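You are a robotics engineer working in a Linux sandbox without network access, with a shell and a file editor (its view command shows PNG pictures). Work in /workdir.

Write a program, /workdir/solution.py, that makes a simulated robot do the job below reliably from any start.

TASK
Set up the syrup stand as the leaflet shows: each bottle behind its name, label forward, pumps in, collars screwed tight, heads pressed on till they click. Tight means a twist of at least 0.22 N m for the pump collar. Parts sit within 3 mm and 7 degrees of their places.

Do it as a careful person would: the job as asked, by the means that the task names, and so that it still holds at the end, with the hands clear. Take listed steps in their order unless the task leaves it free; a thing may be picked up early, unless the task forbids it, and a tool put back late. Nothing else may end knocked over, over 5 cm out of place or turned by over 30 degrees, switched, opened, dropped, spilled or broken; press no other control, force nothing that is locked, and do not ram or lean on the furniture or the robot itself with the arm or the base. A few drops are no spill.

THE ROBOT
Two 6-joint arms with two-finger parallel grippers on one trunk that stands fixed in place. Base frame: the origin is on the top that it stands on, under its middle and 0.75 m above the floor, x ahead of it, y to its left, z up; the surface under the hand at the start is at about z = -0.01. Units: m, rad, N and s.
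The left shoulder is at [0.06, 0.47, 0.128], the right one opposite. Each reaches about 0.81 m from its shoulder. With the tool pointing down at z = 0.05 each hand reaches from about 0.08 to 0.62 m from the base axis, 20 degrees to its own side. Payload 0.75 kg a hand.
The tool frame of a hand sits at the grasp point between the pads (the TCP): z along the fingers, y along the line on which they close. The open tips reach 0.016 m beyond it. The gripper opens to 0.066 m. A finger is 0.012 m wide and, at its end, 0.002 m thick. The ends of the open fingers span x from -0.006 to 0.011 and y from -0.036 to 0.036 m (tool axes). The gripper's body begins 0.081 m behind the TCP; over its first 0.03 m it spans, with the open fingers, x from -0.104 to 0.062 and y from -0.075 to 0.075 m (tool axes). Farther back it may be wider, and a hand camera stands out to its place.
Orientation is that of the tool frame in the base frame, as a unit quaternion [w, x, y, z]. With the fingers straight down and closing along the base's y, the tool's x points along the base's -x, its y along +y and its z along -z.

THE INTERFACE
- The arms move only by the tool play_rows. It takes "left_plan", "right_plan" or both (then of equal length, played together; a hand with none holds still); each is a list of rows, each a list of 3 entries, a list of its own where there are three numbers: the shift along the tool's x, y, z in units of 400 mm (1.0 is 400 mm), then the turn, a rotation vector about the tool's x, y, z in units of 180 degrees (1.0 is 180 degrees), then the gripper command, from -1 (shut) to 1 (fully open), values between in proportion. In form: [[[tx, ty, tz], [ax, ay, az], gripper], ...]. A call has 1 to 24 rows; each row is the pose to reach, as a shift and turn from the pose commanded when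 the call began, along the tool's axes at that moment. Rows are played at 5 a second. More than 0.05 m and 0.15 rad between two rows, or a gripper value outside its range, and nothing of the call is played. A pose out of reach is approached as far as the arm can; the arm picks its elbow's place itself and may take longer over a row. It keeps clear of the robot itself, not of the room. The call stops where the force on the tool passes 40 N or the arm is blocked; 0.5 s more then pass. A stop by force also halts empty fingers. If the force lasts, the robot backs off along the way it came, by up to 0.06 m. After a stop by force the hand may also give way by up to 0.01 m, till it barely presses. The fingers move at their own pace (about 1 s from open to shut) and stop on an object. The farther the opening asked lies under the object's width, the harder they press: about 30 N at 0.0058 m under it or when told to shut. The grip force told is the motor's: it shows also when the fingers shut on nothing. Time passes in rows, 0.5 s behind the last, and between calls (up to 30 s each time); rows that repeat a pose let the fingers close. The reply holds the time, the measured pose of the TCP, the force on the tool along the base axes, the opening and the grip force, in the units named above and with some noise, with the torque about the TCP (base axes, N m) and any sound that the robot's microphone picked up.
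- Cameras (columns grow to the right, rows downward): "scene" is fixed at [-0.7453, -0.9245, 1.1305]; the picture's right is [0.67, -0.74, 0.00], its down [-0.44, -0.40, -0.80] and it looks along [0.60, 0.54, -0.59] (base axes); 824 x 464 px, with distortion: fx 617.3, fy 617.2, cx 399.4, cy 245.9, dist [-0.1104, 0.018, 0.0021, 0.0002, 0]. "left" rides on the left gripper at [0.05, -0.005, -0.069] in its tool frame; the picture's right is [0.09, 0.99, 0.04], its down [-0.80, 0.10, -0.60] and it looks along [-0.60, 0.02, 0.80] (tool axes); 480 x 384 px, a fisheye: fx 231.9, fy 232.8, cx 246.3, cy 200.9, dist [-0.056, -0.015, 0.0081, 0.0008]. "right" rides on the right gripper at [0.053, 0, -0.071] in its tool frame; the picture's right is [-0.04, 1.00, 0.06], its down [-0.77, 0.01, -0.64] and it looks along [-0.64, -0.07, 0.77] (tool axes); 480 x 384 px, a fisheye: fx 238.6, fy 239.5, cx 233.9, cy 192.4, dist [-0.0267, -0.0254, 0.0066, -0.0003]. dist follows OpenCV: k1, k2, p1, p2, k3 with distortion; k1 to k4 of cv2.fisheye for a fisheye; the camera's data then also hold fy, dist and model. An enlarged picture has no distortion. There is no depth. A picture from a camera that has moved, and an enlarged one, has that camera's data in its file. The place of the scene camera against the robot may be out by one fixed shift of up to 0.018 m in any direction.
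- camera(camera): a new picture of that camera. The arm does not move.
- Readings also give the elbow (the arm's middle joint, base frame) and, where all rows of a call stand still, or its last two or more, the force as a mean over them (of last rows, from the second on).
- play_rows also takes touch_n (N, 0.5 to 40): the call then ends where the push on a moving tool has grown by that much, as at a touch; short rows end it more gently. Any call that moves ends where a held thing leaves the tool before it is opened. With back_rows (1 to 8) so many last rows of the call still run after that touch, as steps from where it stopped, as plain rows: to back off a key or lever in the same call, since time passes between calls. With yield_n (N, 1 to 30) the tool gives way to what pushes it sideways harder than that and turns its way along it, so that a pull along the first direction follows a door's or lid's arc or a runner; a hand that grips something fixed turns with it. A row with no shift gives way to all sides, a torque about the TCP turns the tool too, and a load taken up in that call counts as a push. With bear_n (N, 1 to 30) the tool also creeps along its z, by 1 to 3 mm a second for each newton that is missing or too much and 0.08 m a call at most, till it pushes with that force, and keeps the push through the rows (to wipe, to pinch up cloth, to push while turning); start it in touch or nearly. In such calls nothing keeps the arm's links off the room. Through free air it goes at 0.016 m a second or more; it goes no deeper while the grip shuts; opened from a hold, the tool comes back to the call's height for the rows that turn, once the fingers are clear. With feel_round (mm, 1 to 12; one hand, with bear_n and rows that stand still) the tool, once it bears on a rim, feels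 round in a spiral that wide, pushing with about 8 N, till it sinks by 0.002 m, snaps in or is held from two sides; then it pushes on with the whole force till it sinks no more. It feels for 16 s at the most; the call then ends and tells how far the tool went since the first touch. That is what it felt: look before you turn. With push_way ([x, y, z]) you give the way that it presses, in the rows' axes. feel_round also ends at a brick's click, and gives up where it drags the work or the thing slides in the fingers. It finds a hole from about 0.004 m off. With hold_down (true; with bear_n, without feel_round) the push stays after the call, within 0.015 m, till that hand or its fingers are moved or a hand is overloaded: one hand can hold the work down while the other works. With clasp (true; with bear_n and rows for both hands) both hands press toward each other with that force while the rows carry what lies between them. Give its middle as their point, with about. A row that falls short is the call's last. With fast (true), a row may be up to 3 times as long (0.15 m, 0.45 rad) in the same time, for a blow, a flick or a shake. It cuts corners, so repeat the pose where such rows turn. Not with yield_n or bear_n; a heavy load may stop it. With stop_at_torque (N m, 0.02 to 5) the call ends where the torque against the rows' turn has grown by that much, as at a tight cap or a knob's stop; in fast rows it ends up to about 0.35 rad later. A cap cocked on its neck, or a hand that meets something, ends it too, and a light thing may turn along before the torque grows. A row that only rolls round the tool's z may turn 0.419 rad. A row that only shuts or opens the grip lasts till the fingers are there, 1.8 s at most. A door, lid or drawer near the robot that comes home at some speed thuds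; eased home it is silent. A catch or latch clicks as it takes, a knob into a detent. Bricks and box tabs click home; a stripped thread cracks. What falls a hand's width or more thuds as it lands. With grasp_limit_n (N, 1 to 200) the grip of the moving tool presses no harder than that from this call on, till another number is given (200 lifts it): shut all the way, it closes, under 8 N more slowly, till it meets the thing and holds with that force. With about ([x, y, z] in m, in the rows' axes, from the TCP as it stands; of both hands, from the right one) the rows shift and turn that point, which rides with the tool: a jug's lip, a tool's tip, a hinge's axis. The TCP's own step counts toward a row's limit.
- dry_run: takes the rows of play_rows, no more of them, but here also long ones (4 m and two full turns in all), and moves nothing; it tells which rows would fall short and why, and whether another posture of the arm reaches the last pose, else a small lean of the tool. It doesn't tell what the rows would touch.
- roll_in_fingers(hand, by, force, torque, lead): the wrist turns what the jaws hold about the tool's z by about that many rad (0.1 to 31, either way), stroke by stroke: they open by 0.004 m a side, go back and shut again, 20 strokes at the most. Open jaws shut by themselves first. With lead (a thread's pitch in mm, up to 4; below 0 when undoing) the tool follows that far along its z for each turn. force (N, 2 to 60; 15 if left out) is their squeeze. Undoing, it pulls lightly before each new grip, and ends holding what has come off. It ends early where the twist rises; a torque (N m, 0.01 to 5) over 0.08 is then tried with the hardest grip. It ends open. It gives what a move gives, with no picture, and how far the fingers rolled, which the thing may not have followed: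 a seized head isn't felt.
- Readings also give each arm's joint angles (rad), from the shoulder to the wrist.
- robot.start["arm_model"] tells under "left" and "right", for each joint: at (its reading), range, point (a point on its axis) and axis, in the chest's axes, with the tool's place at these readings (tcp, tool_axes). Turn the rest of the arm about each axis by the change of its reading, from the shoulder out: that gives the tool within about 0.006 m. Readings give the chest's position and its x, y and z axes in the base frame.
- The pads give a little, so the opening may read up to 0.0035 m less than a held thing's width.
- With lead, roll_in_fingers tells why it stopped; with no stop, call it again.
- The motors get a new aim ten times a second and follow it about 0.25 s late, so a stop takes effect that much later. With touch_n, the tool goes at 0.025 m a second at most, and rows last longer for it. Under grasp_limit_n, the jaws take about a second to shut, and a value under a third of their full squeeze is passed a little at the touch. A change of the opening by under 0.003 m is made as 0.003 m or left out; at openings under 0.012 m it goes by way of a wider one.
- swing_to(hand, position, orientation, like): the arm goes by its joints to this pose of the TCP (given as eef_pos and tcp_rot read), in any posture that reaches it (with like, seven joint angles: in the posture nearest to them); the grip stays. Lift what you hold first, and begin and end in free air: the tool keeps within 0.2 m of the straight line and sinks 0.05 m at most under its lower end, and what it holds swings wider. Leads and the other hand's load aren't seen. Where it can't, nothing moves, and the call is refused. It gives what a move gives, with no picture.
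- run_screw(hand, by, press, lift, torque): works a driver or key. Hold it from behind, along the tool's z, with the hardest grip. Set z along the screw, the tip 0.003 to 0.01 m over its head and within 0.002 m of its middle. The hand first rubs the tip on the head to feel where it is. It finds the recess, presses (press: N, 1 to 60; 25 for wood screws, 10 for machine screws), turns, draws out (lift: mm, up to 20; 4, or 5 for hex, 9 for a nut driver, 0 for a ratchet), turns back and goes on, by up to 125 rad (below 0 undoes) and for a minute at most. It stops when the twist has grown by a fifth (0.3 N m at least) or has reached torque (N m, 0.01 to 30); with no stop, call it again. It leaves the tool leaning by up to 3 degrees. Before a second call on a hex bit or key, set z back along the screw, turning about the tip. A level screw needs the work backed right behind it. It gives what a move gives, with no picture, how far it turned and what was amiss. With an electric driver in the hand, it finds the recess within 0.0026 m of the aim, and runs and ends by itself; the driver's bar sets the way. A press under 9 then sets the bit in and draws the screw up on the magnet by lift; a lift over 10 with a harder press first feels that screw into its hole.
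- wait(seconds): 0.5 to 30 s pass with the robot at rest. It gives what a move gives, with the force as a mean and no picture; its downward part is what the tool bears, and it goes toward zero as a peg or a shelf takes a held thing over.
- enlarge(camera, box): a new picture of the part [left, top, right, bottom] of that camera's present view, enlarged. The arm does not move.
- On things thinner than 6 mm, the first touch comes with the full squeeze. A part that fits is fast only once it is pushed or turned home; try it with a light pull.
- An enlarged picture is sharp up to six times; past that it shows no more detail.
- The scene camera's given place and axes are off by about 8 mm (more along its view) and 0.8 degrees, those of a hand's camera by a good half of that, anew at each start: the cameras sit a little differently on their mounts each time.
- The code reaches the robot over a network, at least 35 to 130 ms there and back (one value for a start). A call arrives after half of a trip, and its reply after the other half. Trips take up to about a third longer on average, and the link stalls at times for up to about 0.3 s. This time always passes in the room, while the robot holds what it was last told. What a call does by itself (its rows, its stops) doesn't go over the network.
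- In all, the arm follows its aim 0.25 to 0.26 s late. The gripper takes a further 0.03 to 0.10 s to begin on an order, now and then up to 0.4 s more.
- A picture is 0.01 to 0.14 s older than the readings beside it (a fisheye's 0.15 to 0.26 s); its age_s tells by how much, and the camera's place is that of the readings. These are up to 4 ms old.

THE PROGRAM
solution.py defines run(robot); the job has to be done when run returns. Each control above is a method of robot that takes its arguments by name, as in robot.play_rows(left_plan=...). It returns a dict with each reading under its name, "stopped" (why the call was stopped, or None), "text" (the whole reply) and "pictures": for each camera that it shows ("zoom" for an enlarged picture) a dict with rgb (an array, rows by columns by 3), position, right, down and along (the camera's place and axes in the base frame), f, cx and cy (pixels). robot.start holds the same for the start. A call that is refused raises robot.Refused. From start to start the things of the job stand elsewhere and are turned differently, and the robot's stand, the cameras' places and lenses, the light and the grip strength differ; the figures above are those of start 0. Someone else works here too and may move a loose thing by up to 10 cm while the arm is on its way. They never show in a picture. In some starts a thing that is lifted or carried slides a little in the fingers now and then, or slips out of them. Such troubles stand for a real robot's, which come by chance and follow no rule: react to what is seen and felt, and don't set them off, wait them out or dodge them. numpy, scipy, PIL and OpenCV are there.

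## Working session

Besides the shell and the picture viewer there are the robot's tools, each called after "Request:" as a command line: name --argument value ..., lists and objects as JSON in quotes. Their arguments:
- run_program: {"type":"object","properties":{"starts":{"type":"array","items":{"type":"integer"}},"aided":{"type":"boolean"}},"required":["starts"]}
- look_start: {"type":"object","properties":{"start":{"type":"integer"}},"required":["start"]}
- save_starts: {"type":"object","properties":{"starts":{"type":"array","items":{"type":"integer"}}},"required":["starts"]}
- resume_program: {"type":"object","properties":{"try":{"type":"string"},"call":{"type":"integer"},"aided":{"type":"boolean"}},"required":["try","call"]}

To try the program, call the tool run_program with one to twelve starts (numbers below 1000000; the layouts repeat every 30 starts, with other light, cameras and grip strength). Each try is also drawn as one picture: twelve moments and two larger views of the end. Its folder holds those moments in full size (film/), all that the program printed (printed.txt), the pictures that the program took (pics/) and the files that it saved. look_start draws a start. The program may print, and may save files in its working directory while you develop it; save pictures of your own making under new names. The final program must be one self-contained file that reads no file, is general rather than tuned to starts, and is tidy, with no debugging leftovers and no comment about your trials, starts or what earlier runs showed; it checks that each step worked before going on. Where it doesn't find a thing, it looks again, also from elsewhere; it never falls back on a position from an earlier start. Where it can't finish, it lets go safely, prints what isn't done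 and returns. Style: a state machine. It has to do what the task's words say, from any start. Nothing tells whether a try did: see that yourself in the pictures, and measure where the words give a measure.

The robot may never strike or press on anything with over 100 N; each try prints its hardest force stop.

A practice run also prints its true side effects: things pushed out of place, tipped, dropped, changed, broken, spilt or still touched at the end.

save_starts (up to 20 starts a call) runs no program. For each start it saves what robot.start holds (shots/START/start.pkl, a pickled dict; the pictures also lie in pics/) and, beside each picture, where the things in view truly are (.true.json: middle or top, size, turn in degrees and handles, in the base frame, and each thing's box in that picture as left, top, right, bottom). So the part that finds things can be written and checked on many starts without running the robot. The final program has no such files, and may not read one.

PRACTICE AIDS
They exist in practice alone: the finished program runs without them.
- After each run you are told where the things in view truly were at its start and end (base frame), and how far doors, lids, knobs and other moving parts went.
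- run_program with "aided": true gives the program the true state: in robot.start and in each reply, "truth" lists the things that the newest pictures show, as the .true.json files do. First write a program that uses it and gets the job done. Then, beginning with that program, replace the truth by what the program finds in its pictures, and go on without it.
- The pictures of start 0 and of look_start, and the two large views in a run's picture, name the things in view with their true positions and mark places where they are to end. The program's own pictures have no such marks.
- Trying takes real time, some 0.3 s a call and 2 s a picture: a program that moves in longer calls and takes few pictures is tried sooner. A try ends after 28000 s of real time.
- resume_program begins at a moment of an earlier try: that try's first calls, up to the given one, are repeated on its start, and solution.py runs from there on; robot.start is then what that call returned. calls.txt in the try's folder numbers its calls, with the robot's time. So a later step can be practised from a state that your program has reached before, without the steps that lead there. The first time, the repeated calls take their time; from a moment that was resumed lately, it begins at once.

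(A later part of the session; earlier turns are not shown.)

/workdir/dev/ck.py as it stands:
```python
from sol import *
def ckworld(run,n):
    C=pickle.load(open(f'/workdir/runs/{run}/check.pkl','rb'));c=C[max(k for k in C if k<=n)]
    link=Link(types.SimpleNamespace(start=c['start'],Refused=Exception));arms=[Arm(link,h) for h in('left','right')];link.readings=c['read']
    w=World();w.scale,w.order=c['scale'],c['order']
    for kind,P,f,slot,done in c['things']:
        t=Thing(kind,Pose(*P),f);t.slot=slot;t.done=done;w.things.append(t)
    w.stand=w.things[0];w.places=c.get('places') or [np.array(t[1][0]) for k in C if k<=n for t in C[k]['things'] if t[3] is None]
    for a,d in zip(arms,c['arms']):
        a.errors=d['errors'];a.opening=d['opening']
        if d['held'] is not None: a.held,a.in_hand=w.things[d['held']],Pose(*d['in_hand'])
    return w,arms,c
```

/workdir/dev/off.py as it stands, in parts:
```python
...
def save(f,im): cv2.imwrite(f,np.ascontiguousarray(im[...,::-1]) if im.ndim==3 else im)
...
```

```bash
cd /workdir; cat src/8_handling.py
```

```text
# ------------------------------------------------------------ planning grips

PINCH = np.array([0.0035, 0, 0.010])
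ALL_ROUND = range(0, 360, 15)
BESIDE_SPOUT = (60, 75, 90, 105, 120, 240, 255, 270, 285, 300)
# In a part's own frame: the point that is pinched and the width there; headings and pitches of the tool (degrees,
# the best pitch first). Then the straight way up that the hand needs where it is taken and where it is fitted,
# the slide in the fingers that is harmless, and how far the open fingers draw back before they rise.
Handle = collections.namedtuple("Handle", "point width headings pitches rise_from rise_to slide back", defaults=[0])
HANDLES = {
    "bottle": Handle(0.058 * EZ, 2 * BOTTLE_HALF, (0, 90, 180, 270), (15, 25, 5, 35, 45), 0.08, 0.036, 0.01),
    "pump": Handle(0.1175 * EZ, 0.0151, ALL_ROUND, (20, 30, 10, 40, 50, 58, 66), 0.115, 0.115, 0.006),
    "collar": Handle(0.008 * EZ, 2 * COLLAR_RADIUS, ALL_ROUND, (10, 20, 0, 30), 0.04, 0.065, 0.004),
    "head": Handle(0.013 * EZ, 2 * HEAD_RADIUS, BESIDE_SPOUT, (10, 20, 0, 30), 0.04, 0.04, 0.0055),
}
# What differs for a part that is hemmed in, and for one that has fallen over by one or two quarter turns.
HEMMED_IN = [dict(pitches=(0, 15, 30, -15, 42, -30, 52))]
HEMMED_IN_HEAD = [dict(HEMMED_IN[0], headings=(45, 135, 225, 315)),
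                  dict(HEMMED_IN[0], headings=(0, 180), point=np.array([0, -0.0147, 0.011]), width=0.053)]
TIPPED = {1: dict(pitches=(52, -42, 60, -52, -38, 48, -75, 105, 90, -90), slide=0.01),
          2: dict(pitches=(142, -132, -128, 138, -165, 180), slide=0.01)}
TIPPED_PART = {("bottle", 1): dict(point=MIDDLE["bottle"] * EZ, rise_to=0.08),
               ("head", 1): dict(point=3.5 * MM * EZ, headings=(13, 167, 193, 347), back=0.015),
               ("head", 2): dict(point=0.009 * EZ, back=0.015)}
Move = collections.namedtuple("Move", "merit arm thing handle hold target slot", defaults=[None])


def handles(thing):
    """The ways to hold a thing as it stands or lies, the usual one first."""
    if thing.tipped:
        changes = [TIPPED[thing.tipped] | TIPPED_PART.get((thing.kind, thing.tipped), {})]
    else:
        changes = [{}] + HEMMED_IN + HEMMED_IN_HEAD * (thing.kind == "head")
    return [HANDLES[thing.kind]._replace(**change) for change in changes]


class GripPlanner:
    """Finds how a thing is best held so that it can be both taken and set down."""

    def __init__(self, world, arms, thing, slot=None, handle=None):
        self.world, self.arms, self.thing, self.handle = world, arms, thing, handle or handles(thing)[0]
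        mates = [other for other in world.things if other is thing or slot is not None and other.slot == slot]
        self.at_source = {arm: Obstacles(world, arm, [thing]) for arm in arms}
        self.at_target = {arm: Obstacles(world, arm, mates) for arm in arms}
        hand = hand_points(open_gap(world, self.handle))
        self.bulk = hand[hand[:, 2] < (0.007 if thing.kind == "pump" else np.inf)]
        self.known = {}

    def hold(self, azimuth, pitch):
        """The tool's pose in the thing's frame."""
        R = tool_rot(azimuth * DEG, pitch * DEG)
        return Pose(self.world.scale * self.handle.point - R @ PINCH, R)

    def merit(self, obstacles, tool, rise):
        """From 0 to 1, how easily and freely the tool comes straight down to a pose; below 0 if it can't."""
        if abs(tool.R[2, 1]) > 0.1 or tool(HAND_BODY)[:, 2].min() < self.world.table:
            return -1
        arm, key = obstacles.arm, (obstacles, rise, *np.round(np.r_[tool.p, tool.R[:, 0], tool.R[:, 2]], 3))
            merit = min(arm.ease(tool), arm.ease(tool.raised(rise)) + 0.02, 0.3) / 0.27 - 0.1
            if merit > 0:
                room = min(obstacles.clearance(tool.raised(height), self.bulk) for height in (0, rise / 2, rise))
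                merit = min(merit, (room - 3 * MM) / 0.012, 10 * (1 - arm.strain(tool, self.thing.weight)))
            self.known[key] = merit

    def best(self, source, target, rise):
        """The best move from one pose to another, or None. A round thing may end turned."""
        turns = ALL_ROUND if self.thing.kind in ROUND else [0]
        targets, best = [target @ Pose(R=rz(turn * DEG)) for turn in turns], None
        ways = itertools.product(enumerate(self.handle.pitches), self.arms, self.handle.headings)
        for (rank, pitch), arm, azimuth in ways:
            hold = self.hold(azimuth, pitch)
            failures = sum(abs(move.hold.tilt - hold.tilt) < DEG for move in self.world.failed_moves if move.arm is arm)
            most = (1 - 0.08 * rank) * 0.8 ** failures**2
            if best and best.merit >= most:
                continue
            taking = self.merit(self.at_source[arm], source @ hold, self.handle.rise_from)
            for end in targets if taking > 0 else []:
                setting = self.merit(self.at_target[arm], end @ hold, rise)
                merit = most * (min(taking, setting) + taking * setting) / 2
                if setting > 0 and (not best or merit > best.merit):
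                    best = Move(merit, arm, self.thing, self.handle, hold, end)
        return best

    def stops(self, lie):
        """Poses in which the thing can be left in a lie on free places of the table, the best place first."""
        yaws = [0] if self.thing.kind in ROUND and abs(lie.R[2, 2]) > 0.7 else np.arange(0, 360, 30) * DEG
        world, obstacles, points = self.world, self.at_source[self.arms[0]], self.world.points(self.thing.kind)
        ahead, aside = np.arange(0.1, 0.36, 0.02), np.arange(-0.24, 0.25, 0.02)
        places = np.array(list(itertools.product(ahead, aside, [world.table])))
        room = np.minimum(obstacles.distance(places + 0.01 * EZ), 0.075)
        room -= 0.03 * abs(places[:, 1] - world.stand.pose.p[1] / 2)
        for _ in range(8):
            if room.max() < 0.045:
                return
            place = places[room.argmax()]
            room[norm(places - place, axis=1) < 0.05] = 0
            for stop in (pose @ lie for pose in Pose(place).turned(yaws)):
                if obstacles.distance(stop(points)).min() > 0.008:
                    yield stop

    def relay(self, target, handle):
        """The best move by a handle to a free place of the table from which the target can be reached, or None."""
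        world, source, best = self.world, self.thing.pose, None
        taker = GripPlanner(world, self.arms, self.thing, handle=handle)
        foot = np.r_[source(world.middle(self.thing.kind))[:2], world.table]
        for stop in self.stops(source.moved(-foot) if self.thing.tipped else Pose()):
            second = self.best(stop, target, self.handle.rise_to)
            first = second and taker.best(source, stop, handle.rise_from)
            if first and (not best or first.merit * second.merit > best.merit):
                best = first._replace(merit=first.merit * second.merit)
                if best.merit > 0.85:
                    break
        return best


def choose_move(world, arms, kind, slots):
    """The next move of a part toward one of the slots, which are tried in their order."""
    moves, pairs = [], []
    fallen = [thing for thing in world.loose(kind) if thing.tipped and kind != "pump"]
    for slot in slots:
        seat = world.seat(kind, slot)
        for thing in world.loose(kind):
            if thing.flavour in (None, world.order[slot]) and thing not in fallen:
                planner = GripPlanner(world, arms, thing, slot)
                move = planner.best(thing.pose, seat, planner.handle.rise_to)
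                moves += [move._replace(slot=slot)] if move else []
                pairs += [(planner, seat)] if thing.tipped or kind != "pump" else []
        if any(move.merit > 0.2 or kind == "pump" for move in moves):
            break
    else:
        moves += [move._replace(merit=move.merit / 4) for move in relay_moves(pairs)]
    for thing in [] if moves else fallen:
        moves += righting_moves(world, arms, thing)
    if not moves:
        raise Trouble(f"no {kind} can be brought to its place")
    return max(moves, key=lambda move: move.merit)


def relay_moves(pairs):
    """Moves by way of a free place for the first of some pairs of planner and target that has any."""
    moves = []
    for planner, target in itertools.takewhile(lambda _: not moves, pairs):
        for handle in handles(planner.thing):
            moves += filter(None, [planner.relay(target, handle)])
            if any(move.merit > 0.2 for move in moves):
                break
    return moves


def righting_moves(world, arms, thing):
    """Moves that bring a fallen thing a quarter turn nearer to upright, or else lay it so that this can be done."""
    planner = GripPlanner(world, arms, thing)
    lie = world.lying(thing.kind, 90, 150, planner.handle.width / 2) if thing.tipped == 2 else Pose()
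    targets = list(planner.stops(lie))
    moves = list(filter(None, (planner.best(thing.pose, target, planner.handle.rise_to) for target in targets)))
    if any(move.merit > 0.1 for move in moves):
        return moves
    return moves + relay_moves((planner, target) for target in targets[:12])


def open_gap(world, handle):
    return min(world.scale * handle.width + 0.018, FULL_GAP)


# ------------------------------------------------------------------ handling

HEAD_TWISTS = np.array(sorted(range(-24, 25, 6), key=abs)) * DEG


class Lost(Trouble):
    """A thing isn't where it was thought to be."""

    def __init__(self, thing, how):
        super().__init__(f"the {thing} {how}")
        self.thing = thing


class Misplaced(Lost):
    """A thing is in sight, but doesn't sit as it should."""


def headroom(world, thing):
    """How far the tool has to rise from its hold on a thing for the fingers to be over it."""
    return ((world.points(thing.kind) - world.scale * thing.handle.point) @ thing.resting.R[2]).max() + 0.022


def grasps(world, arm, thing):
    """Whether the fingers' gap is that of the thing."""
    return abs(arm.gap() + MM - world.scale * thing.handle.width) < 4 * MM


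def take(world, move):
    """Grips a thing, lifts it a little and sees that it follows."""
    arm, thing, handle = move.arm, move.thing, move.handle
    arm.opening, thing.handle = FULL_GAP, handle
    above = headroom(world, thing)
    approach(world, arm, (thing.pose @ move.hold).raised(above))
    turn = (24 if thing.kind == "head" else 8) * DEG
    if not measure(world, thing, close_view(world, arm, thing, 0.014), 0.012, turn):
        raise Lost(thing, "is not where it was")
    thing.home, tool = thing.pose, thing.pose @ move.hold
    arm.opening = open_gap(world, handle)
    arm.move(tool.raised(above - 0.008))
    arm.settle(tool.raised(above - 0.008), PINCH, 1.5 * MM)
    arm.move(tool.raised(5 * MM), 0.008)
    arm.settle(tool, PINCH, 0.6 * MM, 4)
    arm.grip(0)
    if not grasps(world, arm, thing):
        raise Lost(thing, "is not in the fingers")
    arm.held, arm.in_hand = thing, move.hold.inv()
    arm.move(arm.pose().raised(0.06 if thing.kind == "pump" else 0.02), 0.008)
    if check_hold(world, arm) > handle.slide:
        raise Misplaced(thing, "has slid in the fingers")
    if thing.kind == "pump":
        arm.move(tool.raised(handle.rise_from), 0.01)


def check_hold(world, arm):
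    """Measures how the held thing sits in the fingers, where it may have slid and swung. Gives how far it has slid."""
    thing, scale = arm.held, world.scale
    if arm.empty():
        raise Trouble(f"the {thing} has left the fingers")
    view = close_view(world, arm, thing, 0.012)
    outline = pump_outline if thing.kind == "pump" else world.outline(thing)
    guess, closing = view.tool @ arm.in_hand, view.tool.R[:, 1]
    axes = np.array([np.cross(closing, guess.R[:, 2]), closing, guess.R[:, 2]])
    spread = [3 * MM, MM, 3 * MM, 0.3 * DEG, 2 * DEG, {"bottle": 0.2 * DEG, "head": 3 * DEG}.get(thing.kind, 1e-4)]
    pinch, twists = view.tool @ Pose(PINCH), HEAD_TWISTS if thing.kind == "head" else [0]
    fits = [Fit(outline, scale, view, pose, spread, 2 * MM, axes.T) for pose in guess.turned(twists)]
    doubtful = max(fit.match for fit in fits) < (0.7 if thing.kind == "head" else 0.9)
    for drop in (0, 0.015, 0.03):
        for swing in np.arange(-14, 15, 2) * DEG if doubtful else []:
            poses = (pinch @ Pose(R=rotm(swing * EY)) @ pinch.inv() @ guess).raised(-drop).turned(twists)
            start, = search(outline, scale, view, poses, 0.011, axes=axes[::2])
            fits.append(Fit(outline, scale, view, start, spread, 2 * MM, axes.T))
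        fit = max(fits, key=lambda fit: fit.match + 0.06 * (fit is fits[0]))
        if fit.match > 0.8:
            break
    if fit.match < (0.4 if thing.kind == "collar" else 0.55):
        raise Misplaced(thing, "can't be made out in the fingers")
    before, arm.in_hand = arm.in_hand, view.tool.inv() @ fit.pose
    return norm(arm.in_hand.inv()(PINCH) - before.inv()(PINCH))


def let_go(world, arm):
    """Opens the fingers and draws them up from the thing."""
    arm.relax()
    thing, tool = arm.held, arm.pose()
    thing.pose, arm.held = tool @ arm.in_hand, None
    thing.pose = thing.resting
    arm.grip(open_gap(world, thing.handle))
    if thing.handle.back:
        arm.move(arm.drawn_in(tool @ Pose(-thing.handle.back * EZ)), 0.004)
    arm.move(arm.drawn_in((tool @ Pose(-thing.handle.back * EZ)).raised(headroom(world, thing))), 0.01)


def set_down(world, arm, target):
    """Stands the held thing on the table, or a pump in its holder."""
    hover = target.raised(HANDLES["pump"].rise_from if arm.held.kind == "pump" else 0.03) @ arm.in_hand.inv()
    off = arm.off(hover, arm.in_hand.p)
    if norm(off[:2]) > 0.01 or norm(off[3:]) > 20 * DEG:
        approach(world, arm, hover)
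        with contextlib.suppress(Misplaced):
            check_hold(world, arm)
    arm.lower(target.raised(-0.01) @ arm.in_hand.inv(), arm.in_hand.p, 2.0, 6 * MM, free=0.02)
    borne = arm.pose() @ arm.in_hand
    arm.held.home = borne.raised(target.p[2] - borne.p[2])
    arm.in_hand = arm.pose().inv() @ arm.held.home


def sight(world, arm, pump, hover):
    """Measures a pump in the stand from near the hover pose, looking past the fingers and their load."""
    marks = pump.pose(world.scale * np.outer((PUMP_STEP - 0.01, PUMP_HEIGHT), EZ))
    bodies = finger_pieces(arm.gap()) + [arm.in_hand(body) for body in world.bodies(arm.held.kind)]
    screens = [cv2.convexHull(project(arm.lens, arm.mount().inv()(body)).astype(np.float32)) for body in bodies]
    obstacles, points = Obstacles(world, arm), carried_points(world, arm)
    for tip, ahead, aside, up in sorted(itertools.product(range(5), range(4), range(-2, 3), range(4)), key=norm):
        pose = hover @ Pose(PINCH, rotm(-EY * tip * 8 * DEG)) @ Pose(0.015 * np.array([-ahead, aside, 0]) - PINCH)
        pose = pose.raised(0.02 * up + 0.002 * tip)
        pixels = project(arm.lens, (pose @ arm.mount()).inv()(marks))
        margin = min(-cv2.pointPolygonTest(screen, tuple(pixel), True) for screen in screens for pixel in pixels)
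        if (margin > 0.15 * arm.lens["f"] and in_sight(arm, pose, marks[0]) and arm.ease(pose) > 0
                and obstacles.clearance(pose, points) > 3 * MM and plan_travel(world, arm, pose)):
            approach(world, arm, pose)
            return measure(world, pump, close_view(world, arm, pump, 0.012), 0.01, tilt=DEG)
    raise Trouble(f"the pump can't be seen past the {arm.held}")


def seen_height(world, arm, thing):
    """How high a thing is seen to be, which may have been lifted a little; not a number if it isn't seen."""
    seen = copy.copy(thing)
    seen.pose = thing.pose.raised(5 * MM)
    return seen.pose.p[2] if measure(world, seen, close_view(world, arm, seen, 0.012), 0.008, tilt=DEG) else np.nan


def peck(world, arm, seat, height, rim, depth, spacing, push=2.0, below=None):
    """Brings the held thing down past a narrow place, trying all round its aim. Gives the seat as found.

    height: where on the thing the narrow place meets it; rim: how far over its seat the thing is borne if it
    doesn't fit; depth: how much lower it is surely in; below: a part that comes up with it once it has caught.
    """
    for number in range(24):
        aim = seat.moved(spacing * np.sqrt(number) * level(2.4 * number))
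        goal, point = aim.raised(rim - depth) @ arm.in_hand.inv(), arm.in_hand(height * EZ)
        arm.settle(goal.raised(depth + 4 * MM), point, tries=2)
        if arm.lower(goal, point, push, free=depth + 2 * MM) < 1.5 * MM:
            return aim
        before = below and seen_height(world, arm, below)
        arm.nudge(goal, point, 9 * MM if below else arm.off(goal, point)[2] + depth + 4 * MM, learn=0.2)
        if below and seen_height(world, arm, below) > before + 4 * MM:
            arm.lower(goal, point, push)
            return aim
        if number % 4 == 0:
            check_hold(world, arm)
    raise Trouble(f"the {arm.held} doesn't go in")


def fit_bottle(world, arm, slot, target):
    """Stands the held bottle in its pocket."""
    rim = world.scale * POCKET_DEPTH
    approach(world, arm, target.raised(rim + 0.014) @ arm.in_hand.inv())
    check_hold(world, arm)
    if not measure(world, world.stand, close_view(world, arm, world.stand, 0.005), 0.008, 4 * DEG):
        raise Lost(world.stand, "is not where it was")
    seat = peck(world, arm, world.pocket(slot), 0, rim, 7 * MM, 0.6 * MM)
    if arm.lower(seat.raised(-0.01) @ arm.in_hand.inv(), arm.in_hand.p, 4.0) > 0.016:
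        raise Trouble("the bottle doesn't go down in its pocket")


def fit_pump(world, arm, slot, target):
    """Lowers the held pump into its bottle."""
    bottle, scale = world.fitted("bottle", slot), world.scale
    approach(world, arm, target.raised(scale * PUMP_SEAT + 0.012) @ arm.in_hand.inv())
    check_hold(world, arm)
    visible = in_sight(arm, arm.pose(), bottle.pose.p)
    if visible and not measure(world, bottle, close_view(world, arm, bottle, 0.008), 0.008, 4 * DEG):
        raise Lost(bottle, "is not where it was")
    goal = Pose(world.seat("pump", slot).p, target.R) @ arm.in_hand.inv()
    arm.settle(goal.raised(scale * PUMP_SEAT + 0.008), arm.in_hand.p, 1.5 * MM)
    arm.move(goal.raised(scale * PUMP_SEAT - 0.012), 0.008)
    if -arm.off(goal, arm.in_hand.p)[2] > scale * PUMP_SEAT - 0.006:
        raise Trouble("the pump's tube misses the bottle")
    arm.move(goal.raised(0.045), 0.008)
    if arm.lower(goal.raised(-0.01), arm.in_hand(0.08 * EZ), 3.0, 6 * MM, free=0.05) > 0.016:
        raise Trouble("the pump doesn't go down in the bottle")


def fit_collar(world, arm, slot, target):
    """Lowers the held collar over the pump onto the bottle's thread."""
    pump, scale = world.fitted("pump", slot), world.scale
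    tip = scale * (PUMP_HEIGHT - COLLAR_SEAT)
    if not sight(world, arm, pump, target.raised(tip + 0.012) @ arm.in_hand.inv()):
        raise Lost(pump, "is not where it was")
    check_hold(world, arm)
    rim = scale * (PUMP_STEP - COLLAR_SEAT - COLLAR_ROOF)
    seat = Pose(pump.pose(scale * PUMP_STEP * EZ), target.R).raised(scale * (COLLAR_SEAT - PUMP_STEP))
    goal = seat @ arm.in_hand.inv()
    arm.move(goal.raised(tip + 0.01), 0.008)
    arm.settle(goal.raised(tip + 0.006), arm.in_hand.p, 1.5 * MM)
    arm.move(goal.raised(rim + 6 * MM), 0.006)
    seat = peck(world, arm, seat, scale * COLLAR_ROOF, rim, 6 * MM, 0.5 * MM)
    arm.lower(seat @ arm.in_hand.inv(), arm.in_hand.p, 4.0)


def press(arm, goal, point, most):
    """Pushes down ever harder, till a click is heard or a point of the tool sinks to the goal or drifts aside."""
    for push in range(8, most + 1, 2):
        off = arm.off(goal, point)
        if arm.link.clicked() or off[2] > 0 or norm(off[:2]) > 3 * MM or norm(arm.reading("contact_force")) > 33:
            break
        arm.nudge(goal, point, -MM, push=push, learn=0)


def fit_head(world, arm, slot, target):
    """Pushes the held head onto the pump's tip till it clicks or the fingers slide."""
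    pump, socket = world.fitted("pump", slot), world.scale * HEAD_SOCKET
    if not sight(world, arm, pump, target.raised(socket + 0.014) @ arm.in_hand.inv()):
        raise Lost(pump, "is not where it was")
    seat = world.seat("head", slot)
    arm.move(seat.raised(socket + 0.012) @ arm.in_hand.inv(), 0.008)
    check_hold(world, arm)
    arm.link.sounds = ""
    seat = peck(world, arm, seat, 0, socket, 0.55 * socket, 0.6 * MM, push=10.0, below=world.fitted("collar", slot))
    press(arm, seat.raised(-MM) @ arm.in_hand.inv(), arm.in_hand.p, 26)
    arm.in_hand = arm.pose().inv() @ seat


def press_head(world, arms, head):
    """Presses on a head's top with the tips of both fingers, as upright as may be, till it clicks."""
    planner, top = GripPlanner(world, arms, head, head.slot), world.scale * HEAD_HEIGHT * EZ

    def tips(pitch):
        """The point of the fingertips that bears: their middle, or their lower edge."""
        return np.array([FINGER[0, 2] if pitch else FINGER[0, 1:3].mean(), 0, FINGER[0, 0]])

    def hold(azimuth, pitch):
        R = tool_rot(azimuth * DEG, pitch * DEG)
        return head.pose.upright() @ Pose(top - R @ tips(pitch), R)

    def merit(way):
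        arm, azimuth, pitch = way
        return min(planner.merit(planner.at_target[arm], hold(azimuth, pitch), 0.015), 0.1) - pitch / 400

    arm, azimuth, pitch = max(itertools.product(arms, ALL_ROUND, (0, 4, 8, 14, 20, 30)), key=merit)
    make_room(world, arms, arm)
    arm.opening = FULL_GAP
    approach(world, arm, hold(azimuth, pitch).raised(0.015))
    if not measure(world, head, close_view(world, arm, head, 0.01), 0.006, tilt=2 * DEG):
        raise Lost(head, "is not on the pump")
    goal, point = hold(azimuth, pitch), tips(pitch)
    arm.grip(0.012)
    arm.settle(goal.raised(0.006), point, 0.6 * MM)
    arm.lower(goal.raised(-0.008), point, 4.0, 3 * MM, free=0.012)
    press(arm, goal.raised(-0.008), point, 30)
    arm.relax()
    arm.move(goal.raised(0.015), 0.008)
    arm.grip(FULL_GAP)
    return arm
```

```bash
cd /workdir; cat src/92_job.py; wc -l runs/050_start158/calls.txt; tail -150 runs/050_start158/calls.txt | cut -c1-60 | awk '{printf "%s:%s:%s ", $1,$2,$4}'
```

```text
# ------------------------------------------------------------- state machine

# The leaflet's steps, each with the order in which the slots are best filled.
STEPS = {"bottle": (2, 1, 0), "pump": (0, 1, 2), "collar": (0, 1, 2), "head": (0, 1, 2)}
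MOST_SETBACKS, MOST_TAKES = 6, 10
# A fit or a search that breaks down on a poor picture is a setback like any other.
SETBACKS = (Trouble, ValueError, LookupError, cv2.error)


class Job:
    """Each state is a method that does one step, checks it and gives the next state. Any trouble leads to recover."""

    def __init__(self, robot):
        self.link, self.world = Link(robot), World()
        self.arms = [Arm(self.link, name) for name in ("left", "right")]
        self.calibrated = False
        self.tours = [SURVEY, np.add(SURVEY, 0.04)]
        self.move = self.part = self.trouble = None
        self.setbacks = self.takes = 0

    def run(self):
        state = self.calibrate
        while state:
            try:
                state = state()
            except SETBACKS as trouble:
                self.trouble, self.setbacks = trouble, self.setbacks + 1
                state = self.recover if self.setbacks <= MOST_SETBACKS else self.finish

    def calibrate(self):
        for arm in self.arms:
            arm.anchor()
        for arm in self.arms:
            park(self.world, arm)
        Calibration(self.world, self.arms).run()
        self.calibrated = True
        return self.choose

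    def choose(self):
        world = self.world
        if not self.calibrated:
            return self.calibrate
        if any(arm.held for arm in self.arms):
            return self.place
        if self.tours and any(world.missing(kind) for kind in STEPS):
            return self.search
        for kind, slots in STEPS.items():
            parts = {slot: world.fitted(kind, slot) for slot in slots}
            for self.part in parts.values():
                if self.part and not self.part.done:
                    return {"collar": self.screw, "head": self.press}.get(kind, self.check)
            if not all(parts.values()):
                self.move = choose_move(world, self.arms, kind, [slot for slot in slots if not parts[slot]])
                return self.take
        return self.finish

    def search(self):
        survey(self.world, self.arms, self.tours.pop(0))
        return self.choose

    def take(self):
        self.takes += 1
        if self.takes > MOST_TAKES:
            self.trouble = Trouble(f"the {self.move.thing} doesn't come right")
            return self.finish
        make_room(self.world, self.arms, self.move.arm)
        take(self.world, self.move)
        return self.choose

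    def place(self):
        """Fits the held thing, or leaves it on the table. A fallen one is then sought anew, to see how it lies."""
        _, arm, thing, _, _, target, slot = self.move
        fallen = thing.home.tilt > 45 * DEG
        make_room(self.world, self.arms, arm)
        if slot is None:
            set_down(self.world, arm, target)
        else:
            fit = {"bottle": fit_bottle, "pump": fit_pump, "collar": fit_collar, "head": fit_head}[thing.kind]
            seat = self.world.seat(thing.kind, slot)
            fit(self.world, arm, slot, Pose(seat.p, target.R) if thing.kind in ROUND else seat)
        thing.slot = slot
        let_go(self.world, arm)
        if fallen and slot is None:
            self.forget(thing)
        return self.choose

    def screw(self):
        screw_collar(self.world, self.arms, self.part.slot)
        return self.accept

    def press(self):
        world, head = self.world, self.part
        seat = world.seat("head", head.slot)
        if not self.link.clicked():
            head.pose = seat.raised(HEAD_SOCKET / 2)
            self.move = self.move._replace(arm=press_head(world, self.arms, head))
        if not self.link.clicked():
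            raise Trouble("the head doesn't click")
        head.pose = seat
        return self.check

    def check(self):
        world, part, expected = self.world, self.part, self.part.pose
        trouble, tilt = Lost(part, "is not seen in its place"), (2 if part.kind == "head" else 0.3) * DEG
        for arm in itertools.chain([self.move.arm], itertools.islice(look_round(world, self.arms, part), 2)):
            part.pose = expected
            if measure(world, part, close_view(world, arm, part, 0.01), 0.008, tilt=tilt):
                off = world.seat(part.kind, part.slot).to(part.pose)
                if norm(off[:2]) < 5 * MM and abs(off[2]) < 6 * MM and (part.kind in ROUND or abs(off[5]) < 7 * DEG):
                    return self.accept
                trouble = Misplaced(part, "doesn't sit right")
        raise trouble

    def put_back(self):
        arm = self.move.arm
        make_room(self.world, self.arms, arm)
        set_down(self.world, arm, arm.held.home)
        let_go(self.world, arm)
        return self.choose

    def accept(self):
        self.part.done, self.setbacks, self.takes = True, 0, 0
        self.world.failed_moves.clear()
        return self.choose

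    def recover(self):
        print(f"Setback: {self.trouble}.")
        world, thing = self.world, getattr(self.trouble, "thing", None)
        world.failed_moves += filter(None, [self.move])
        self.tours = self.tours or [SURVEY + 0.04 * level(self.setbacks + 1)[:2]]
        lost = None if isinstance(self.trouble, Misplaced) else thing
        for arm in self.arms:
            if arm.held and (arm.empty() or "left the tool" in str(self.trouble)):
                arm.grip(0)
            if arm.held and arm.empty():
                arm.held.pose = arm.pose() @ arm.in_hand
                lost, arm.held = arm.held, None
                if self.move.slot is not None and norm((lost.pose.p - self.move.target.p)[:2]) < 0.01:
                    lost.pose, lost.slot = self.move.target.raised(5 * MM), self.move.slot
        unfitted = lost and lost.slot is None and lost is not world.stand
        gone = self.forget(lost) if unfitted else []
        held = next((arm.held for arm in self.arms if arm.held), None)
        if held and held is thing and norm((held.pose.p - held.home.p)[:2]) < 0.01:
            return self.put_back
        for arm in self.arms:
            withdraw(world, arm)
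        if unfitted:
            lost.pose = lost.home
            if inspect(world, self.arms, lost):
                world.things += gone
        elif lost:
            refind_stand(world, self.arms)
            if lost is not world.stand and not inspect(world, self.arms, lost) and not lost.done:
                self.forget(lost)
        elif thing and thing.kind != "head":
            thing.slot = None
        return self.put_back if held and (held is thing or self.setbacks % 3 == 0) else self.choose

    def forget(self, lost):
        """Strikes a thing from the world, so that it is sought: where it was, round about, and then everywhere."""
        gone = [lost]
        if lost.kind == "pump" and lost.slot is None and not lost.tipped and norm(lost.pose.p - lost.home.p) < 0.02:
            gone = [thing for thing in self.world.loose("pump") + self.world.loose("holder") if not thing.tipped]
        self.world.things = [thing for thing in self.world.things if thing not in gone]
        place = lost.pose(self.world.middle(lost.kind))[:2]
        self.tours = [[place], place + ring(0.09, 0, ANY_STEP, 5)[:, :2], SURVEY]
        return gone

    def finish(self):
        world = self.world
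        for arm in self.arms:
            with contextlib.suppress(*SETBACKS):
                withdraw(world, arm)
                if arm.held:
                    self.put_back()
            with contextlib.suppress(*SETBACKS):
                park(world, arm)
        undone = [f"{kind} {slot + 1}" for kind, slot in itertools.product(STEPS, range(3))
                  if not (world.fitted(kind, slot) and world.fitted(kind, slot).done)]
        if undone:
            print(f"Not done: {', '.join(undone)}. Last trouble: {self.trouble}.")
        else:
            print("The syrup stand is set up.")


def withdraw(world, arm):
    """Frees an empty hand, and draws the hand straight up till it and its load are clear."""
    if not arm.held and arm.opening < FULL_GAP:
        arm.relax()
        arm.grip(min(max(arm.gap() + 0.012, arm.opening), FULL_GAP))
    start, obstacles, points = arm.pose(), Obstacles(world, arm), carried_points(world, arm)
    for rise in np.arange(0, 0.16, 0.01):
        if obstacles.clearance(arm.drawn_in(start.raised(rise)), points) > 0.012:
            break
    if rise:
        arm.insist(arm.follow([arm.drawn_in(pose) for pose in line(start, start.raised(rise), 0.008)]))


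def run(robot):
    Job(robot).run()
1071 runs/050_start158/calls.txt
922:1684.8:play_rows 923:1684.9:camera 924:1686.7:play_rows 925:1686.8:camera 926:1688.6:play_rows 927:1688.6:camera 928:1690.7:play_rows 929:1690.7:camera 930:1692.3:play_rows 931:1692.4:camera 932:1694.6:play_rows 933:1694.7:camera 934:1696.7:play_rows 935:1696.8:camera 936:1698.8:play_rows 937:1698.9:camera 938:1700.7:play_rows 939:1700.8:camera 940:1703.8:play_rows 941:1707.0:play_rows 942:1707.0:camera 943:1709.5:play_rows 944:1709.5:camera 945:1711.4:play_rows 946:1711.4:camera 947:1713.2:play_rows 948:1713.3:camera 949:1715.3:play_rows 950:1715.4:camera 951:1717.0:play_rows 952:1717.1:camera 953:1719.3:play_rows 954:1719.4:camera 955:1721.4:play_rows 956:1721.5:camera 957:1723.5:play_rows 958:1723.6:camera 959:1725.4:play_rows 960:1725.5:camera 961:1727.5:play_rows 962:1727.5:camera 963:1729.1:play_rows 964:1729.2:camera 965:1732.9:play_rows 966:1734.5:play_rows 967:1734.5:enlarge 968:1743.5:play_rows 969:1743.6:enlarge 970:1752.3:play_rows 971:1752.3:enlarge 972:1760.5:play_rows 973:1760.6:enlarge 974:1768.8:play_rows 975:1768.9:enlarge 976:1777.1:play_rows 977:1777.2:enlarge 978:1786.1:play_rows 979:1789.7:play_rows 980:1789.8:enlarge 981:1798.8:play_rows 982:1804.2:play_rows 983:1809.6:play_rows 984:1810.8:play_rows 985:1810.8:enlarge 986:1819.8:play_rows 987:1822.6:play_rows 988:1824.2:play_rows 989:1824.3:enlarge 990:1833.7:play_rows 991:1834.7:play_rows 992:1834.8:enlarge 993:1844.3:play_rows 994:1845.3:play_rows 995:1848.5:play_rows 996:1848.6:camera 997:1850.8:play_rows 998:1850.8:camera 999:1853.2:play_rows 1000:1853.3:camera 1001:1855.1:play_rows 1002:1855.2:camera 1003:1857.2:play_rows 1004:1857.3:camera 1005:1859.1:play_rows 1006:1859.2:camera 1007:1861.2:play_rows 1008:1861.3:camera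 1009:1863.3:play_rows 1010:1863.4:camera 1011:1865.2:play_rows 1012:1865.2:camera 1013:1867.8:play_rows 1014:1867.9:camera 1015:1871.7:play_rows 1016:1875.2:play_rows 1017:1875.2:camera 1018:1877.8:play_rows 1019:1877.9:camera 1020:1881.9:play_rows 1021:1885.9:play_rows 1022:1886.0:camera 1023:1890.0:play_rows 1024:1893.4:play_rows 1025:1893.5:camera 1026:1895.5:play_rows 1027:1895.6:camera 1028:1897.2:play_rows 1029:1897.3:camera 1030:1899.5:play_rows 1031:1899.6:camera 1032:1901.6:play_rows 1033:1901.7:camera 1034:1903.7:play_rows 1035:1903.8:camera 1036:1905.6:play_rows 1037:1905.7:camera 1038:1907.7:play_rows 1039:1907.7:camera 1040:1909.3:play_rows 1041:1909.4:camera 1042:1913.2:play_rows 1043:1915.0:play_rows 1044:1915.1:enlarge 1045:1923.7:play_rows 1046:1923.8:enlarge 1047:1933.2:play_rows 1048:1934.0:play_rows 1049:1937.6:play_rows 1050:1937.7:enlarge 1051:1947.3:play_rows 1052:1948.3:play_rows 1053:1948.4:enlarge 1054:1957.7:play_rows 1055:1959.5:play_rows 1056:1959.6:enlarge 1057:1969.0:play_rows 1058:1970.1:play_rows 1059:1970.2:enlarge 1060:1979.6:play_rows 1061:1982.0:play_rows 1062:1983.6:play_rows 1063:1983.7:enlarge 1064:1992.7:play_rows 1065:1992.8:enlarge 1066:2001.9:play_rows 1067:2001.9:enlarge 1068:2010.6:play_rows 1069:2010.9:enlarge 1070:2020.2:play_rows 1071:2021.0:play_rows 
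```

```bash
cd /workdir; cat dev/hooks.py; cat tmp/g3.py; cat tmp/g4.py; cat dev/resume.py
```

```text
import pickle, time
LOG=[]
_OUT=open('out.txt','w')
np.set_printoptions(precision=2,suppress=True,linewidth=200)
def pr(*a): print(f'[{len(LOG)-1}]',*a,file=_OUT,flush=True)
def _strip(r):
    r=dict(r); r['pictures']={k:{a:b for a,b in v.items() if a!='rgb'} for k,v in r['pictures'].items()}; return r
_init,_call=Link.__init__,Link.call
def _i(self,robot): _init(self,robot); LOG.append(('start',{},_strip(robot.start)))
def _c(self,control,**kw):
    r=_call(self,control,**kw); LOG.append((control,kw,_strip(r)))
    extra=[l for l in r['text'].split('\n') if not l.startswith(('left_','right_','time_s','chest','right joints','left joints','taken','stops so far')) and 'times; it has' not in l]
    if extra or r['stopped']: pr('  TEXT',control,[e[:100] for e in extra])
    return r
Link.__init__,Link.call=_i,_c
def savelog(): pickle.dump(LOG,open('log.pkl','wb'))
U6=np.repeat([1e3,1/DEG],3)
def truth(word,near=None):
    for l in LOG[:-6:-1]:
        T=[t for t in l[2].get('truth') or [] if word in t['name']]
        if T: return min(T,key=lambda t:0 if near is None else norm(np.subtract(t['centre'],near)))
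def tr(thing):
    t=truth({'pump':'syrup pump','bottle':thing.flavour,'fallen bottle':thing.flavour}.get(thing.kind,thing.kind),thing.pose.p)
    return (t['centre'],t['yaw'],t.get('tilt'),t.get('foot_top_z')) if t else ''
FITS=[]
_fit=Fit.__init__
def _f(self,*a,**k): _fit(self,*a,**k); FITS.append(self)
Fit.__init__=_f
_measure=measure
def measure(world,thing,views,*a,**k):
    b=thing.pose;n=len(FITS);r=_measure(world,thing,views,*a,**k);f=max(FITS[n:],key=lambda f:f.match)
    pr('measure',thing,thing.tipped or '',bool(r),round(f.match,2),f.support,'d',(b.to(f.pose)*U6).round(1),'at',(f.pose.p*1e3).round(1),round(f.pose.yaw/DEG,1),tr(thing));return r
_ch=check_hold
def check_hold(world,arm,*a,**k):
    b=arm.in_hand;t=arm.held;n=len(FITS)
    try: r=_ch(world,arm,*a,**k)
    except Trouble: pr('hold FAILED',t,arm.gap(),max([f.match for f in FITS[n:]]+[0]),tr(t));raise
    h=world.scale*t.handle.point;P=arm.pose()@arm.in_hand
    pr('hold',t,round(FITS[n].match,2),round(max(f.match for f in FITS[n:]),2),'d',np.r_[(arm.in_hand(h)-b(h))*1e3,b.to(arm.in_hand)[3:]/DEG].round(1),'gap',arm.gap(),arm.reading('grasp_force'),'at',(P.p*1e3).round(1),round(P.yaw/DEG,1),round(P.tilt/DEG,1),tr(t));return r
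_nudge=Arm.nudge
VERB=[0]
def _n(self,goal,point,rise,**k):
    _nudge(self,goal,point,rise,**k)
    if VERB[0]: pr('  n',round(rise*1e3,1),k.get('push',0),'off',(self.off(goal,point)*U6).round(1),'z',round(self.pose()(point)[2]*1e3,1),'F',self.reading('contact_force').round().astype(int))
Arm.nudge=_n
_lc=label_contrasts
def label_contrasts(*a):
    r=_lc(*a);pr('label',{k:round(float(v),2) for k,v in r.items()});return r
DRIVES=[]
_drive=Arm.drive
def _d(self,path,push=0.,learn=.5,**k):
    last,ways=self.joints(),np.zeros(6)
    for q in path: ways=np.clip(ways+(q-last)/.0012,-1,1);last=q
    r=_drive(self,path,push,learn,**k);q=self.joints()
    DRIVES.append(dict(n=len(LOG)-1,h=self.name,rows=len(path),ways=ways,want=last,q=q,aim=self.inverse(self.aim),held=self.held and self.held.kind,push=push,learn=learn,J=self.jacobian(q,self.forward(q).p),miss=self.forward(q).to(self.forward(last))))
    return r
Arm.drive=_d
def savelog(): pickle.dump(LOG,open('log.pkl','wb'));pickle.dump(DRIVES,open('drives.pkl','wb'))

_P=lambda P:None if P is None else (P.p,P.R)
_Q=lambda P:None if P is None else Pose(*P)
CHECK={};BASE=[0];RESUME=None;STOP=[None]
def checkpoint(job,name):
    world,arms=job.world,job.arms;n=len(LOG)-1+BASE[0];m=job.move;ix=lambda t:world.things.index(t) if t in world.things else None
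    CHECK[n]=dict(name=name,scale=world.scale,order=world.order,things=[(t.kind,_P(t.pose),t.flavour,t.slot,t.done) for t in world.things],start={k:v for k,v in LOG[0][2].items() if k!='truth'},read=_strip(job.link.readings),
      arms=[dict(errors=a.errors,bias=a.bias,aim=_P(a.aim),opening=a.opening,held=ix(a.held),in_hand=_P(a.in_hand)) for a in arms],tours=list(job.tours),places=list(world.places),sounds=job.link.sounds,part=ix(job.part),
      move=m and (m.merit,arms.index(m.arm),ix(m.thing),_P(m.hold),_P(m.target),m.slot,tuple(m.handle)),homes=[_P(t.home) for t in world.things])
    return n
def restore(robot):
    BASE[0],c=RESUME
    st=dict(c['start']);st['pictures']={k:dict(v,rgb=np.zeros((384,480,3),np.uint8)) for k,v in st['pictures'].items()}
    class R:
        start=st
        def __getattr__(s,k): return getattr(robot,k)
    job=Job(R());world=job.world;job.link.readings=robot.start if 'time_s' in robot.start else c['read']
    world.scale,world.order,job.calibrated,job.tours,job.link.sounds=c['scale'],c['order'],True,c.get('tours',[]),c.get('sounds','')
    for kind,P,f,slot,*done in c['things']:
        t=Thing(kind,Pose(*P),f);t.slot=slot;t.done=done[0] if done else slot is not None;world.things.append(t)
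    world.places=c.get('places') or [t.pose.p for t in world.things];world.stand=world.things[0];th=lambda i:None if i is None else world.things[i]
    for a,d in zip(job.arms,c['arms']):
        a.errors,a.bias,a.aim,a.opening,a.held,a.in_hand=d['errors'],d.get('bias',np.zeros(6)),Pose(*d['aim']),d['opening'],th(d['held']),_Q(d['in_hand'])
    m=c.get('move');job.part=th(c.get('part'))
    if m: job.move=Move(m[0],job.arms[m[1]],th(m[2]),Handle(*m[6]) if len(m)>6 else th(m[2]) and HANDLES[th(m[2]).kind],_Q(m[3]),_Q(m[4]),m[5])
    for t,h in zip(world.things,c.get('homes',[])): t.home=_Q(h)
    for t in world.things: t.handle=job.move.handle if m and t is job.move.thing else HANDLES.get(t.kind)
    return job,getattr(job,c.get('name','choose'))
def _state(name,f):
    def g(self):
        n=checkpoint(self,name) if self.calibrated and name not in('accept','recover','finish') and len(LOG)-1+BASE[0] not in CHECK else len(LOG)-1+BASE[0]
        m=self.move
        if name=='take': pr('TAKE',n,m.thing,m.slot,round(m.merit,2),m.arm.name,(tool_angles((m.thing.pose@m.hold).R)/DEG).round(),(tool_angles((m.target@m.hold).R)[:2]/DEG).round(),'tipped',m.thing.tipped,'width',m.handle.width)
        elif name=='accept': pr('ACCEPT',self.part,self.part.slot,(self.world.seat(self.part.kind,self.part.slot).to(self.part.pose)*U6).round(1),tr(self.part))
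        elif name!='choose': pr(name.upper(),n,self.trouble if name=='recover' else '',round(time.process_time()),self.link.readings['time_s'])
        if name=='recover': print(n,str(self.trouble)[:90])
        if STOP[0] and STOP[0](self,name): return None
        return f(self)
    return g
for _n_ in 'calibrate choose search take put_back place screw press check accept recover finish'.split(): setattr(Job,_n_,_state(_n_,getattr(Job,_n_)))
def _wrap(name,show):
    f=globals()[name]
    def g(*a,**k):
        r=f(*a,**k);pr(' ',name,*show(r,*a,**k));return r
    globals()[name]=g
_wrap('gauge_collar',lambda r,w,arm,slot:(round(r*1e3,1),tr(w.fitted('collar',slot))))
_wrap('plan_stroke',lambda r,*a:(r[0].name,len(r[1]),(tool_angles(r[1][0].R)/DEG).round()))
_wrap('twist',lambda r,arm:(round(r,2),arm.gap()))
_wrap('press',lambda r,arm,goal,point,most:(arm.link.clicked(),(arm.off(goal,point)*U6).round(1),[round(l[2][arm.name+'_contact_force'][2]) for l in LOG[-5:] if 'time_s' in l[2]]))
_lower=Arm.lower
def _l(self,goal,point,*a,**k):
    n=len(LOG);r=_lower(self,goal,point,*a,**k);pr('  lower',len(LOG)-n,'left',round(r*1e3,1),(self.off(goal,point)*U6).round(1),self.reading('contact_force').round(),tr(self.held) if self.held else '');return r
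Arm.lower=_l
def run(robot):
    try:
        if RESUME:
            job,first=restore(robot);job.calibrate=first
            job.run()
        else: Job(robot).run()
    finally:
        savelog();pickle.dump(CHECK,open('check.pkl','wb'))
import sys,re; sys.path.insert(0,'dev')
from ck import *
import sol,multiprocessing as mp
def one(f):
    run=f.split('/')[1];L=open(f).read().split('\n');out=[];V=None
    for i,l in enumerate(L):
        if '] hold head' in l:
            g=re.search(r' at \[(.*?)\] (\S+) (\S+) (\(.*)',l);p=np.array(g[1].split(),float);yaw,tilt=float(g[2]),float(g[3]);t=eval(g[4]);n=int(l[1:l.index(']')])
            if tilt>20: continue
            V=V or runviews('runs/'+run)[0];v=V[n];r=[]
            for err in (0,9,-15):
                w,arms,c=ckworld(run,n);arm=v.arm;arm.empty=lambda:False;arm.held=Thing('head',Pose(p/1e3,rz((yaw+err)*DEG)));arm.in_hand=v.tool.inv()@arm.held.pose
                sol.close_view=lambda *a:v
                try: check_hold(w,arm);r.append(wrap((v.tool@arm.in_hand).yaw-yaw*DEG)/DEG)
                except Trouble: r.append(99)
            out.append(r+[wrap((t[1]-yaw)*DEG)/DEG,p[2]>100,int(run.split('start')[1]),n])
    return out
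with mp.Pool(2) as P: R=np.array(sum(P.map(one,sorted(glob.glob('runs/03[56]_*/out.txt'))+['runs/045_start30/out.txt']),[]))
for high in (0,1):
    X=R[R[:,4]==high];print(high,len(X),[(abs(X[:,k])>2.5).sum() for k in range(3)],np.percentile(abs(X[:,0]),[50,90,99]))
print(R[abs(R[:,0])>2.5])
import sys,re; sys.path.insert(0,'dev')
from ck import *
import sol,multiprocessing as mp
def one(f):
    run=f.split('/')[1];L=[l for l in open(f).read().split('\n') if 'TEXT' not in l];out=[];V=None
    for i,l in enumerate(L):
        if '] measure head  True' in l.replace('head True','head  True') and '] TAKE' in L[i-1]:
            g=re.search(r' at \[(.*?)\] (\S+) (\(.*)',l);p=np.array(g[1].split(),float);yaw=float(g[2]);t=eval(g[3]);n=int(l[1:l.index(']')])
            V=V or runviews('runs/'+run)[0];v=V[n];r=[]
            for err in (0,12,-20):
                w,arms,c=ckworld(run,n);h=min(w.loose('head'),key=lambda t:norm(t.pose.p-p/1e3));h.pose=h.pose@Pose(R=rz(err*DEG))
                m=measure(w,h,v,.012,24*DEG);r+=[wrap(h.pose.yaw-t[1]*DEG)/DEG if m else 99]
            out.append(r+[wrap((yaw-t[1])*DEG)/DEG,m,int(run.split('start')[1]),n])
    return out
with mp.Pool(2) as P: R=np.array(sum(P.map(one,sorted(glob.glob('runs/03[56]_*/out.txt'))+['runs/045_start30/out.txt']),[]))
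print(len(R),[(abs(R[:,k])>2.5).sum() for k in range(4)]);print(R[abs(R[:,:3]).max(1)>2.5])
"""resume.py RUN CALL: appends the checkpoint to solution.py"""
import sys,pickle,base64
c=pickle.load(open(sys.argv[1]+'/check.pkl','rb'));n=int(sys.argv[2])
open('/workdir/solution.py','a').write(f"\nimport base64\nRESUME=pickle.loads(base64.b64decode({base64.b64encode(pickle.dumps((n,c[n])))!r}))\n")
```

```bash
cd /workdir; cat > tmp/w2.py <<'E'
import sys,glob,numpy as np,cv2
from PIL import Image
r,a,b=sys.argv[1],int(sys.argv[2]),int(sys.argv[3]);S=int(sys.argv[4]) if len(sys.argv)>4 else 220;W=int(sys.argv[5]) if len(sys.argv)>5 else 7
C=[l.split() for l in open(f'runs/{r}/calls.txt')];P=[(int(c[0]),c[3]) for c in C if c[3] in('camera','enlarge')]
F=sorted(glob.glob(f'runs/{r}/pics/*.png'),key=lambda f:int(f.split('/')[-1].split('_')[0]))[-len(P):];t=[]
for (n,k),f in zip(P,F):
    if a<=n<=b and k=='enlarge':
        c=cv2.resize(np.array(Image.open(f).convert('RGB')),(S,S),interpolation=cv2.INTER_AREA);c=(255*(c/np.percentile(c,98)).clip(0,1)**.7).astype(np.uint8)
        cv2.putText(c,f'{n}',(4,18),0,.55,(255,0,0),2);t.append(c)
t+=[t[0]*0]*(-len(t)%W)
Image.fromarray(np.vstack([np.hstack(t[i:i+W]) for i in range(0,len(t),W)])).save('tmp/a.png')
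E
awk '$4=="enlarge"||$4=="camera"{printf "%s%s ", $1,($4=="camera"?"c":"")}' runs/050_start158/calls.txt | tail -c 1400; python3 tmp/w2.py 050_start158 600 800 200 8
```

```text
6c 8 10 12 14 16 18 21 24 27 29 31 33 37c 39 41 44 46 48 50 54 56 58 60 62 64 68c 70c 72c 74c 76c 78c 80c 82c 84c 86c 89c 91c 93c 95c 97c 99c 101c 103c 105c 107c 109c 111c 114 116 119 121 123 125 128 131 134 136 138 140 141 142 147 153 157 158 175 179 185 188 204 210 213 214 230 235 241 245 261 269 273 274 289 292 301 306 323 326 332 336 337 355 359 365 369 370 388 392 398 401 402 421 449 457 467 474 491 495 499 501 503c 505 509 515 518 519 542 552 560 576 582 588 592 593 615 623 631 650 656 662 665 667 687 691 697 700 702 720 723 729 734 736 761 763 765 768 770 772 775 777 779 782 784 786 790c 791 794 796 798c 801 804 808 810 812c 814c 816c 818c 820c 823 825 828 831 834 836 838 840 843 845 848c 850c 852c 854c 856c 858c 860c 862c 864c 866c 869c 871c 873c 875c 877c 879c 881c 883c 885c 887c 889c 891c 894 896 898 900 902 904 908 911 914 917 921c 923c 925c 927c 929c 931c 933c 935c 937c 939c 942c 944c 946c 948c 950c 952c 954c 956c 958c 960c 962c 964c 967 969 971 973 975 977 980 985 989 992 996c 998c 1000c 1002c 1004c 1006c 1008c 1010c 1012c 1014c 1017c 1019c 1022c 1025c 1027c 1029c 1031c 1033c 1035c 1037c 1039c 1041c 1044 1046 1050 1053 1056 1059 1063 1065 1067 1069 
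```

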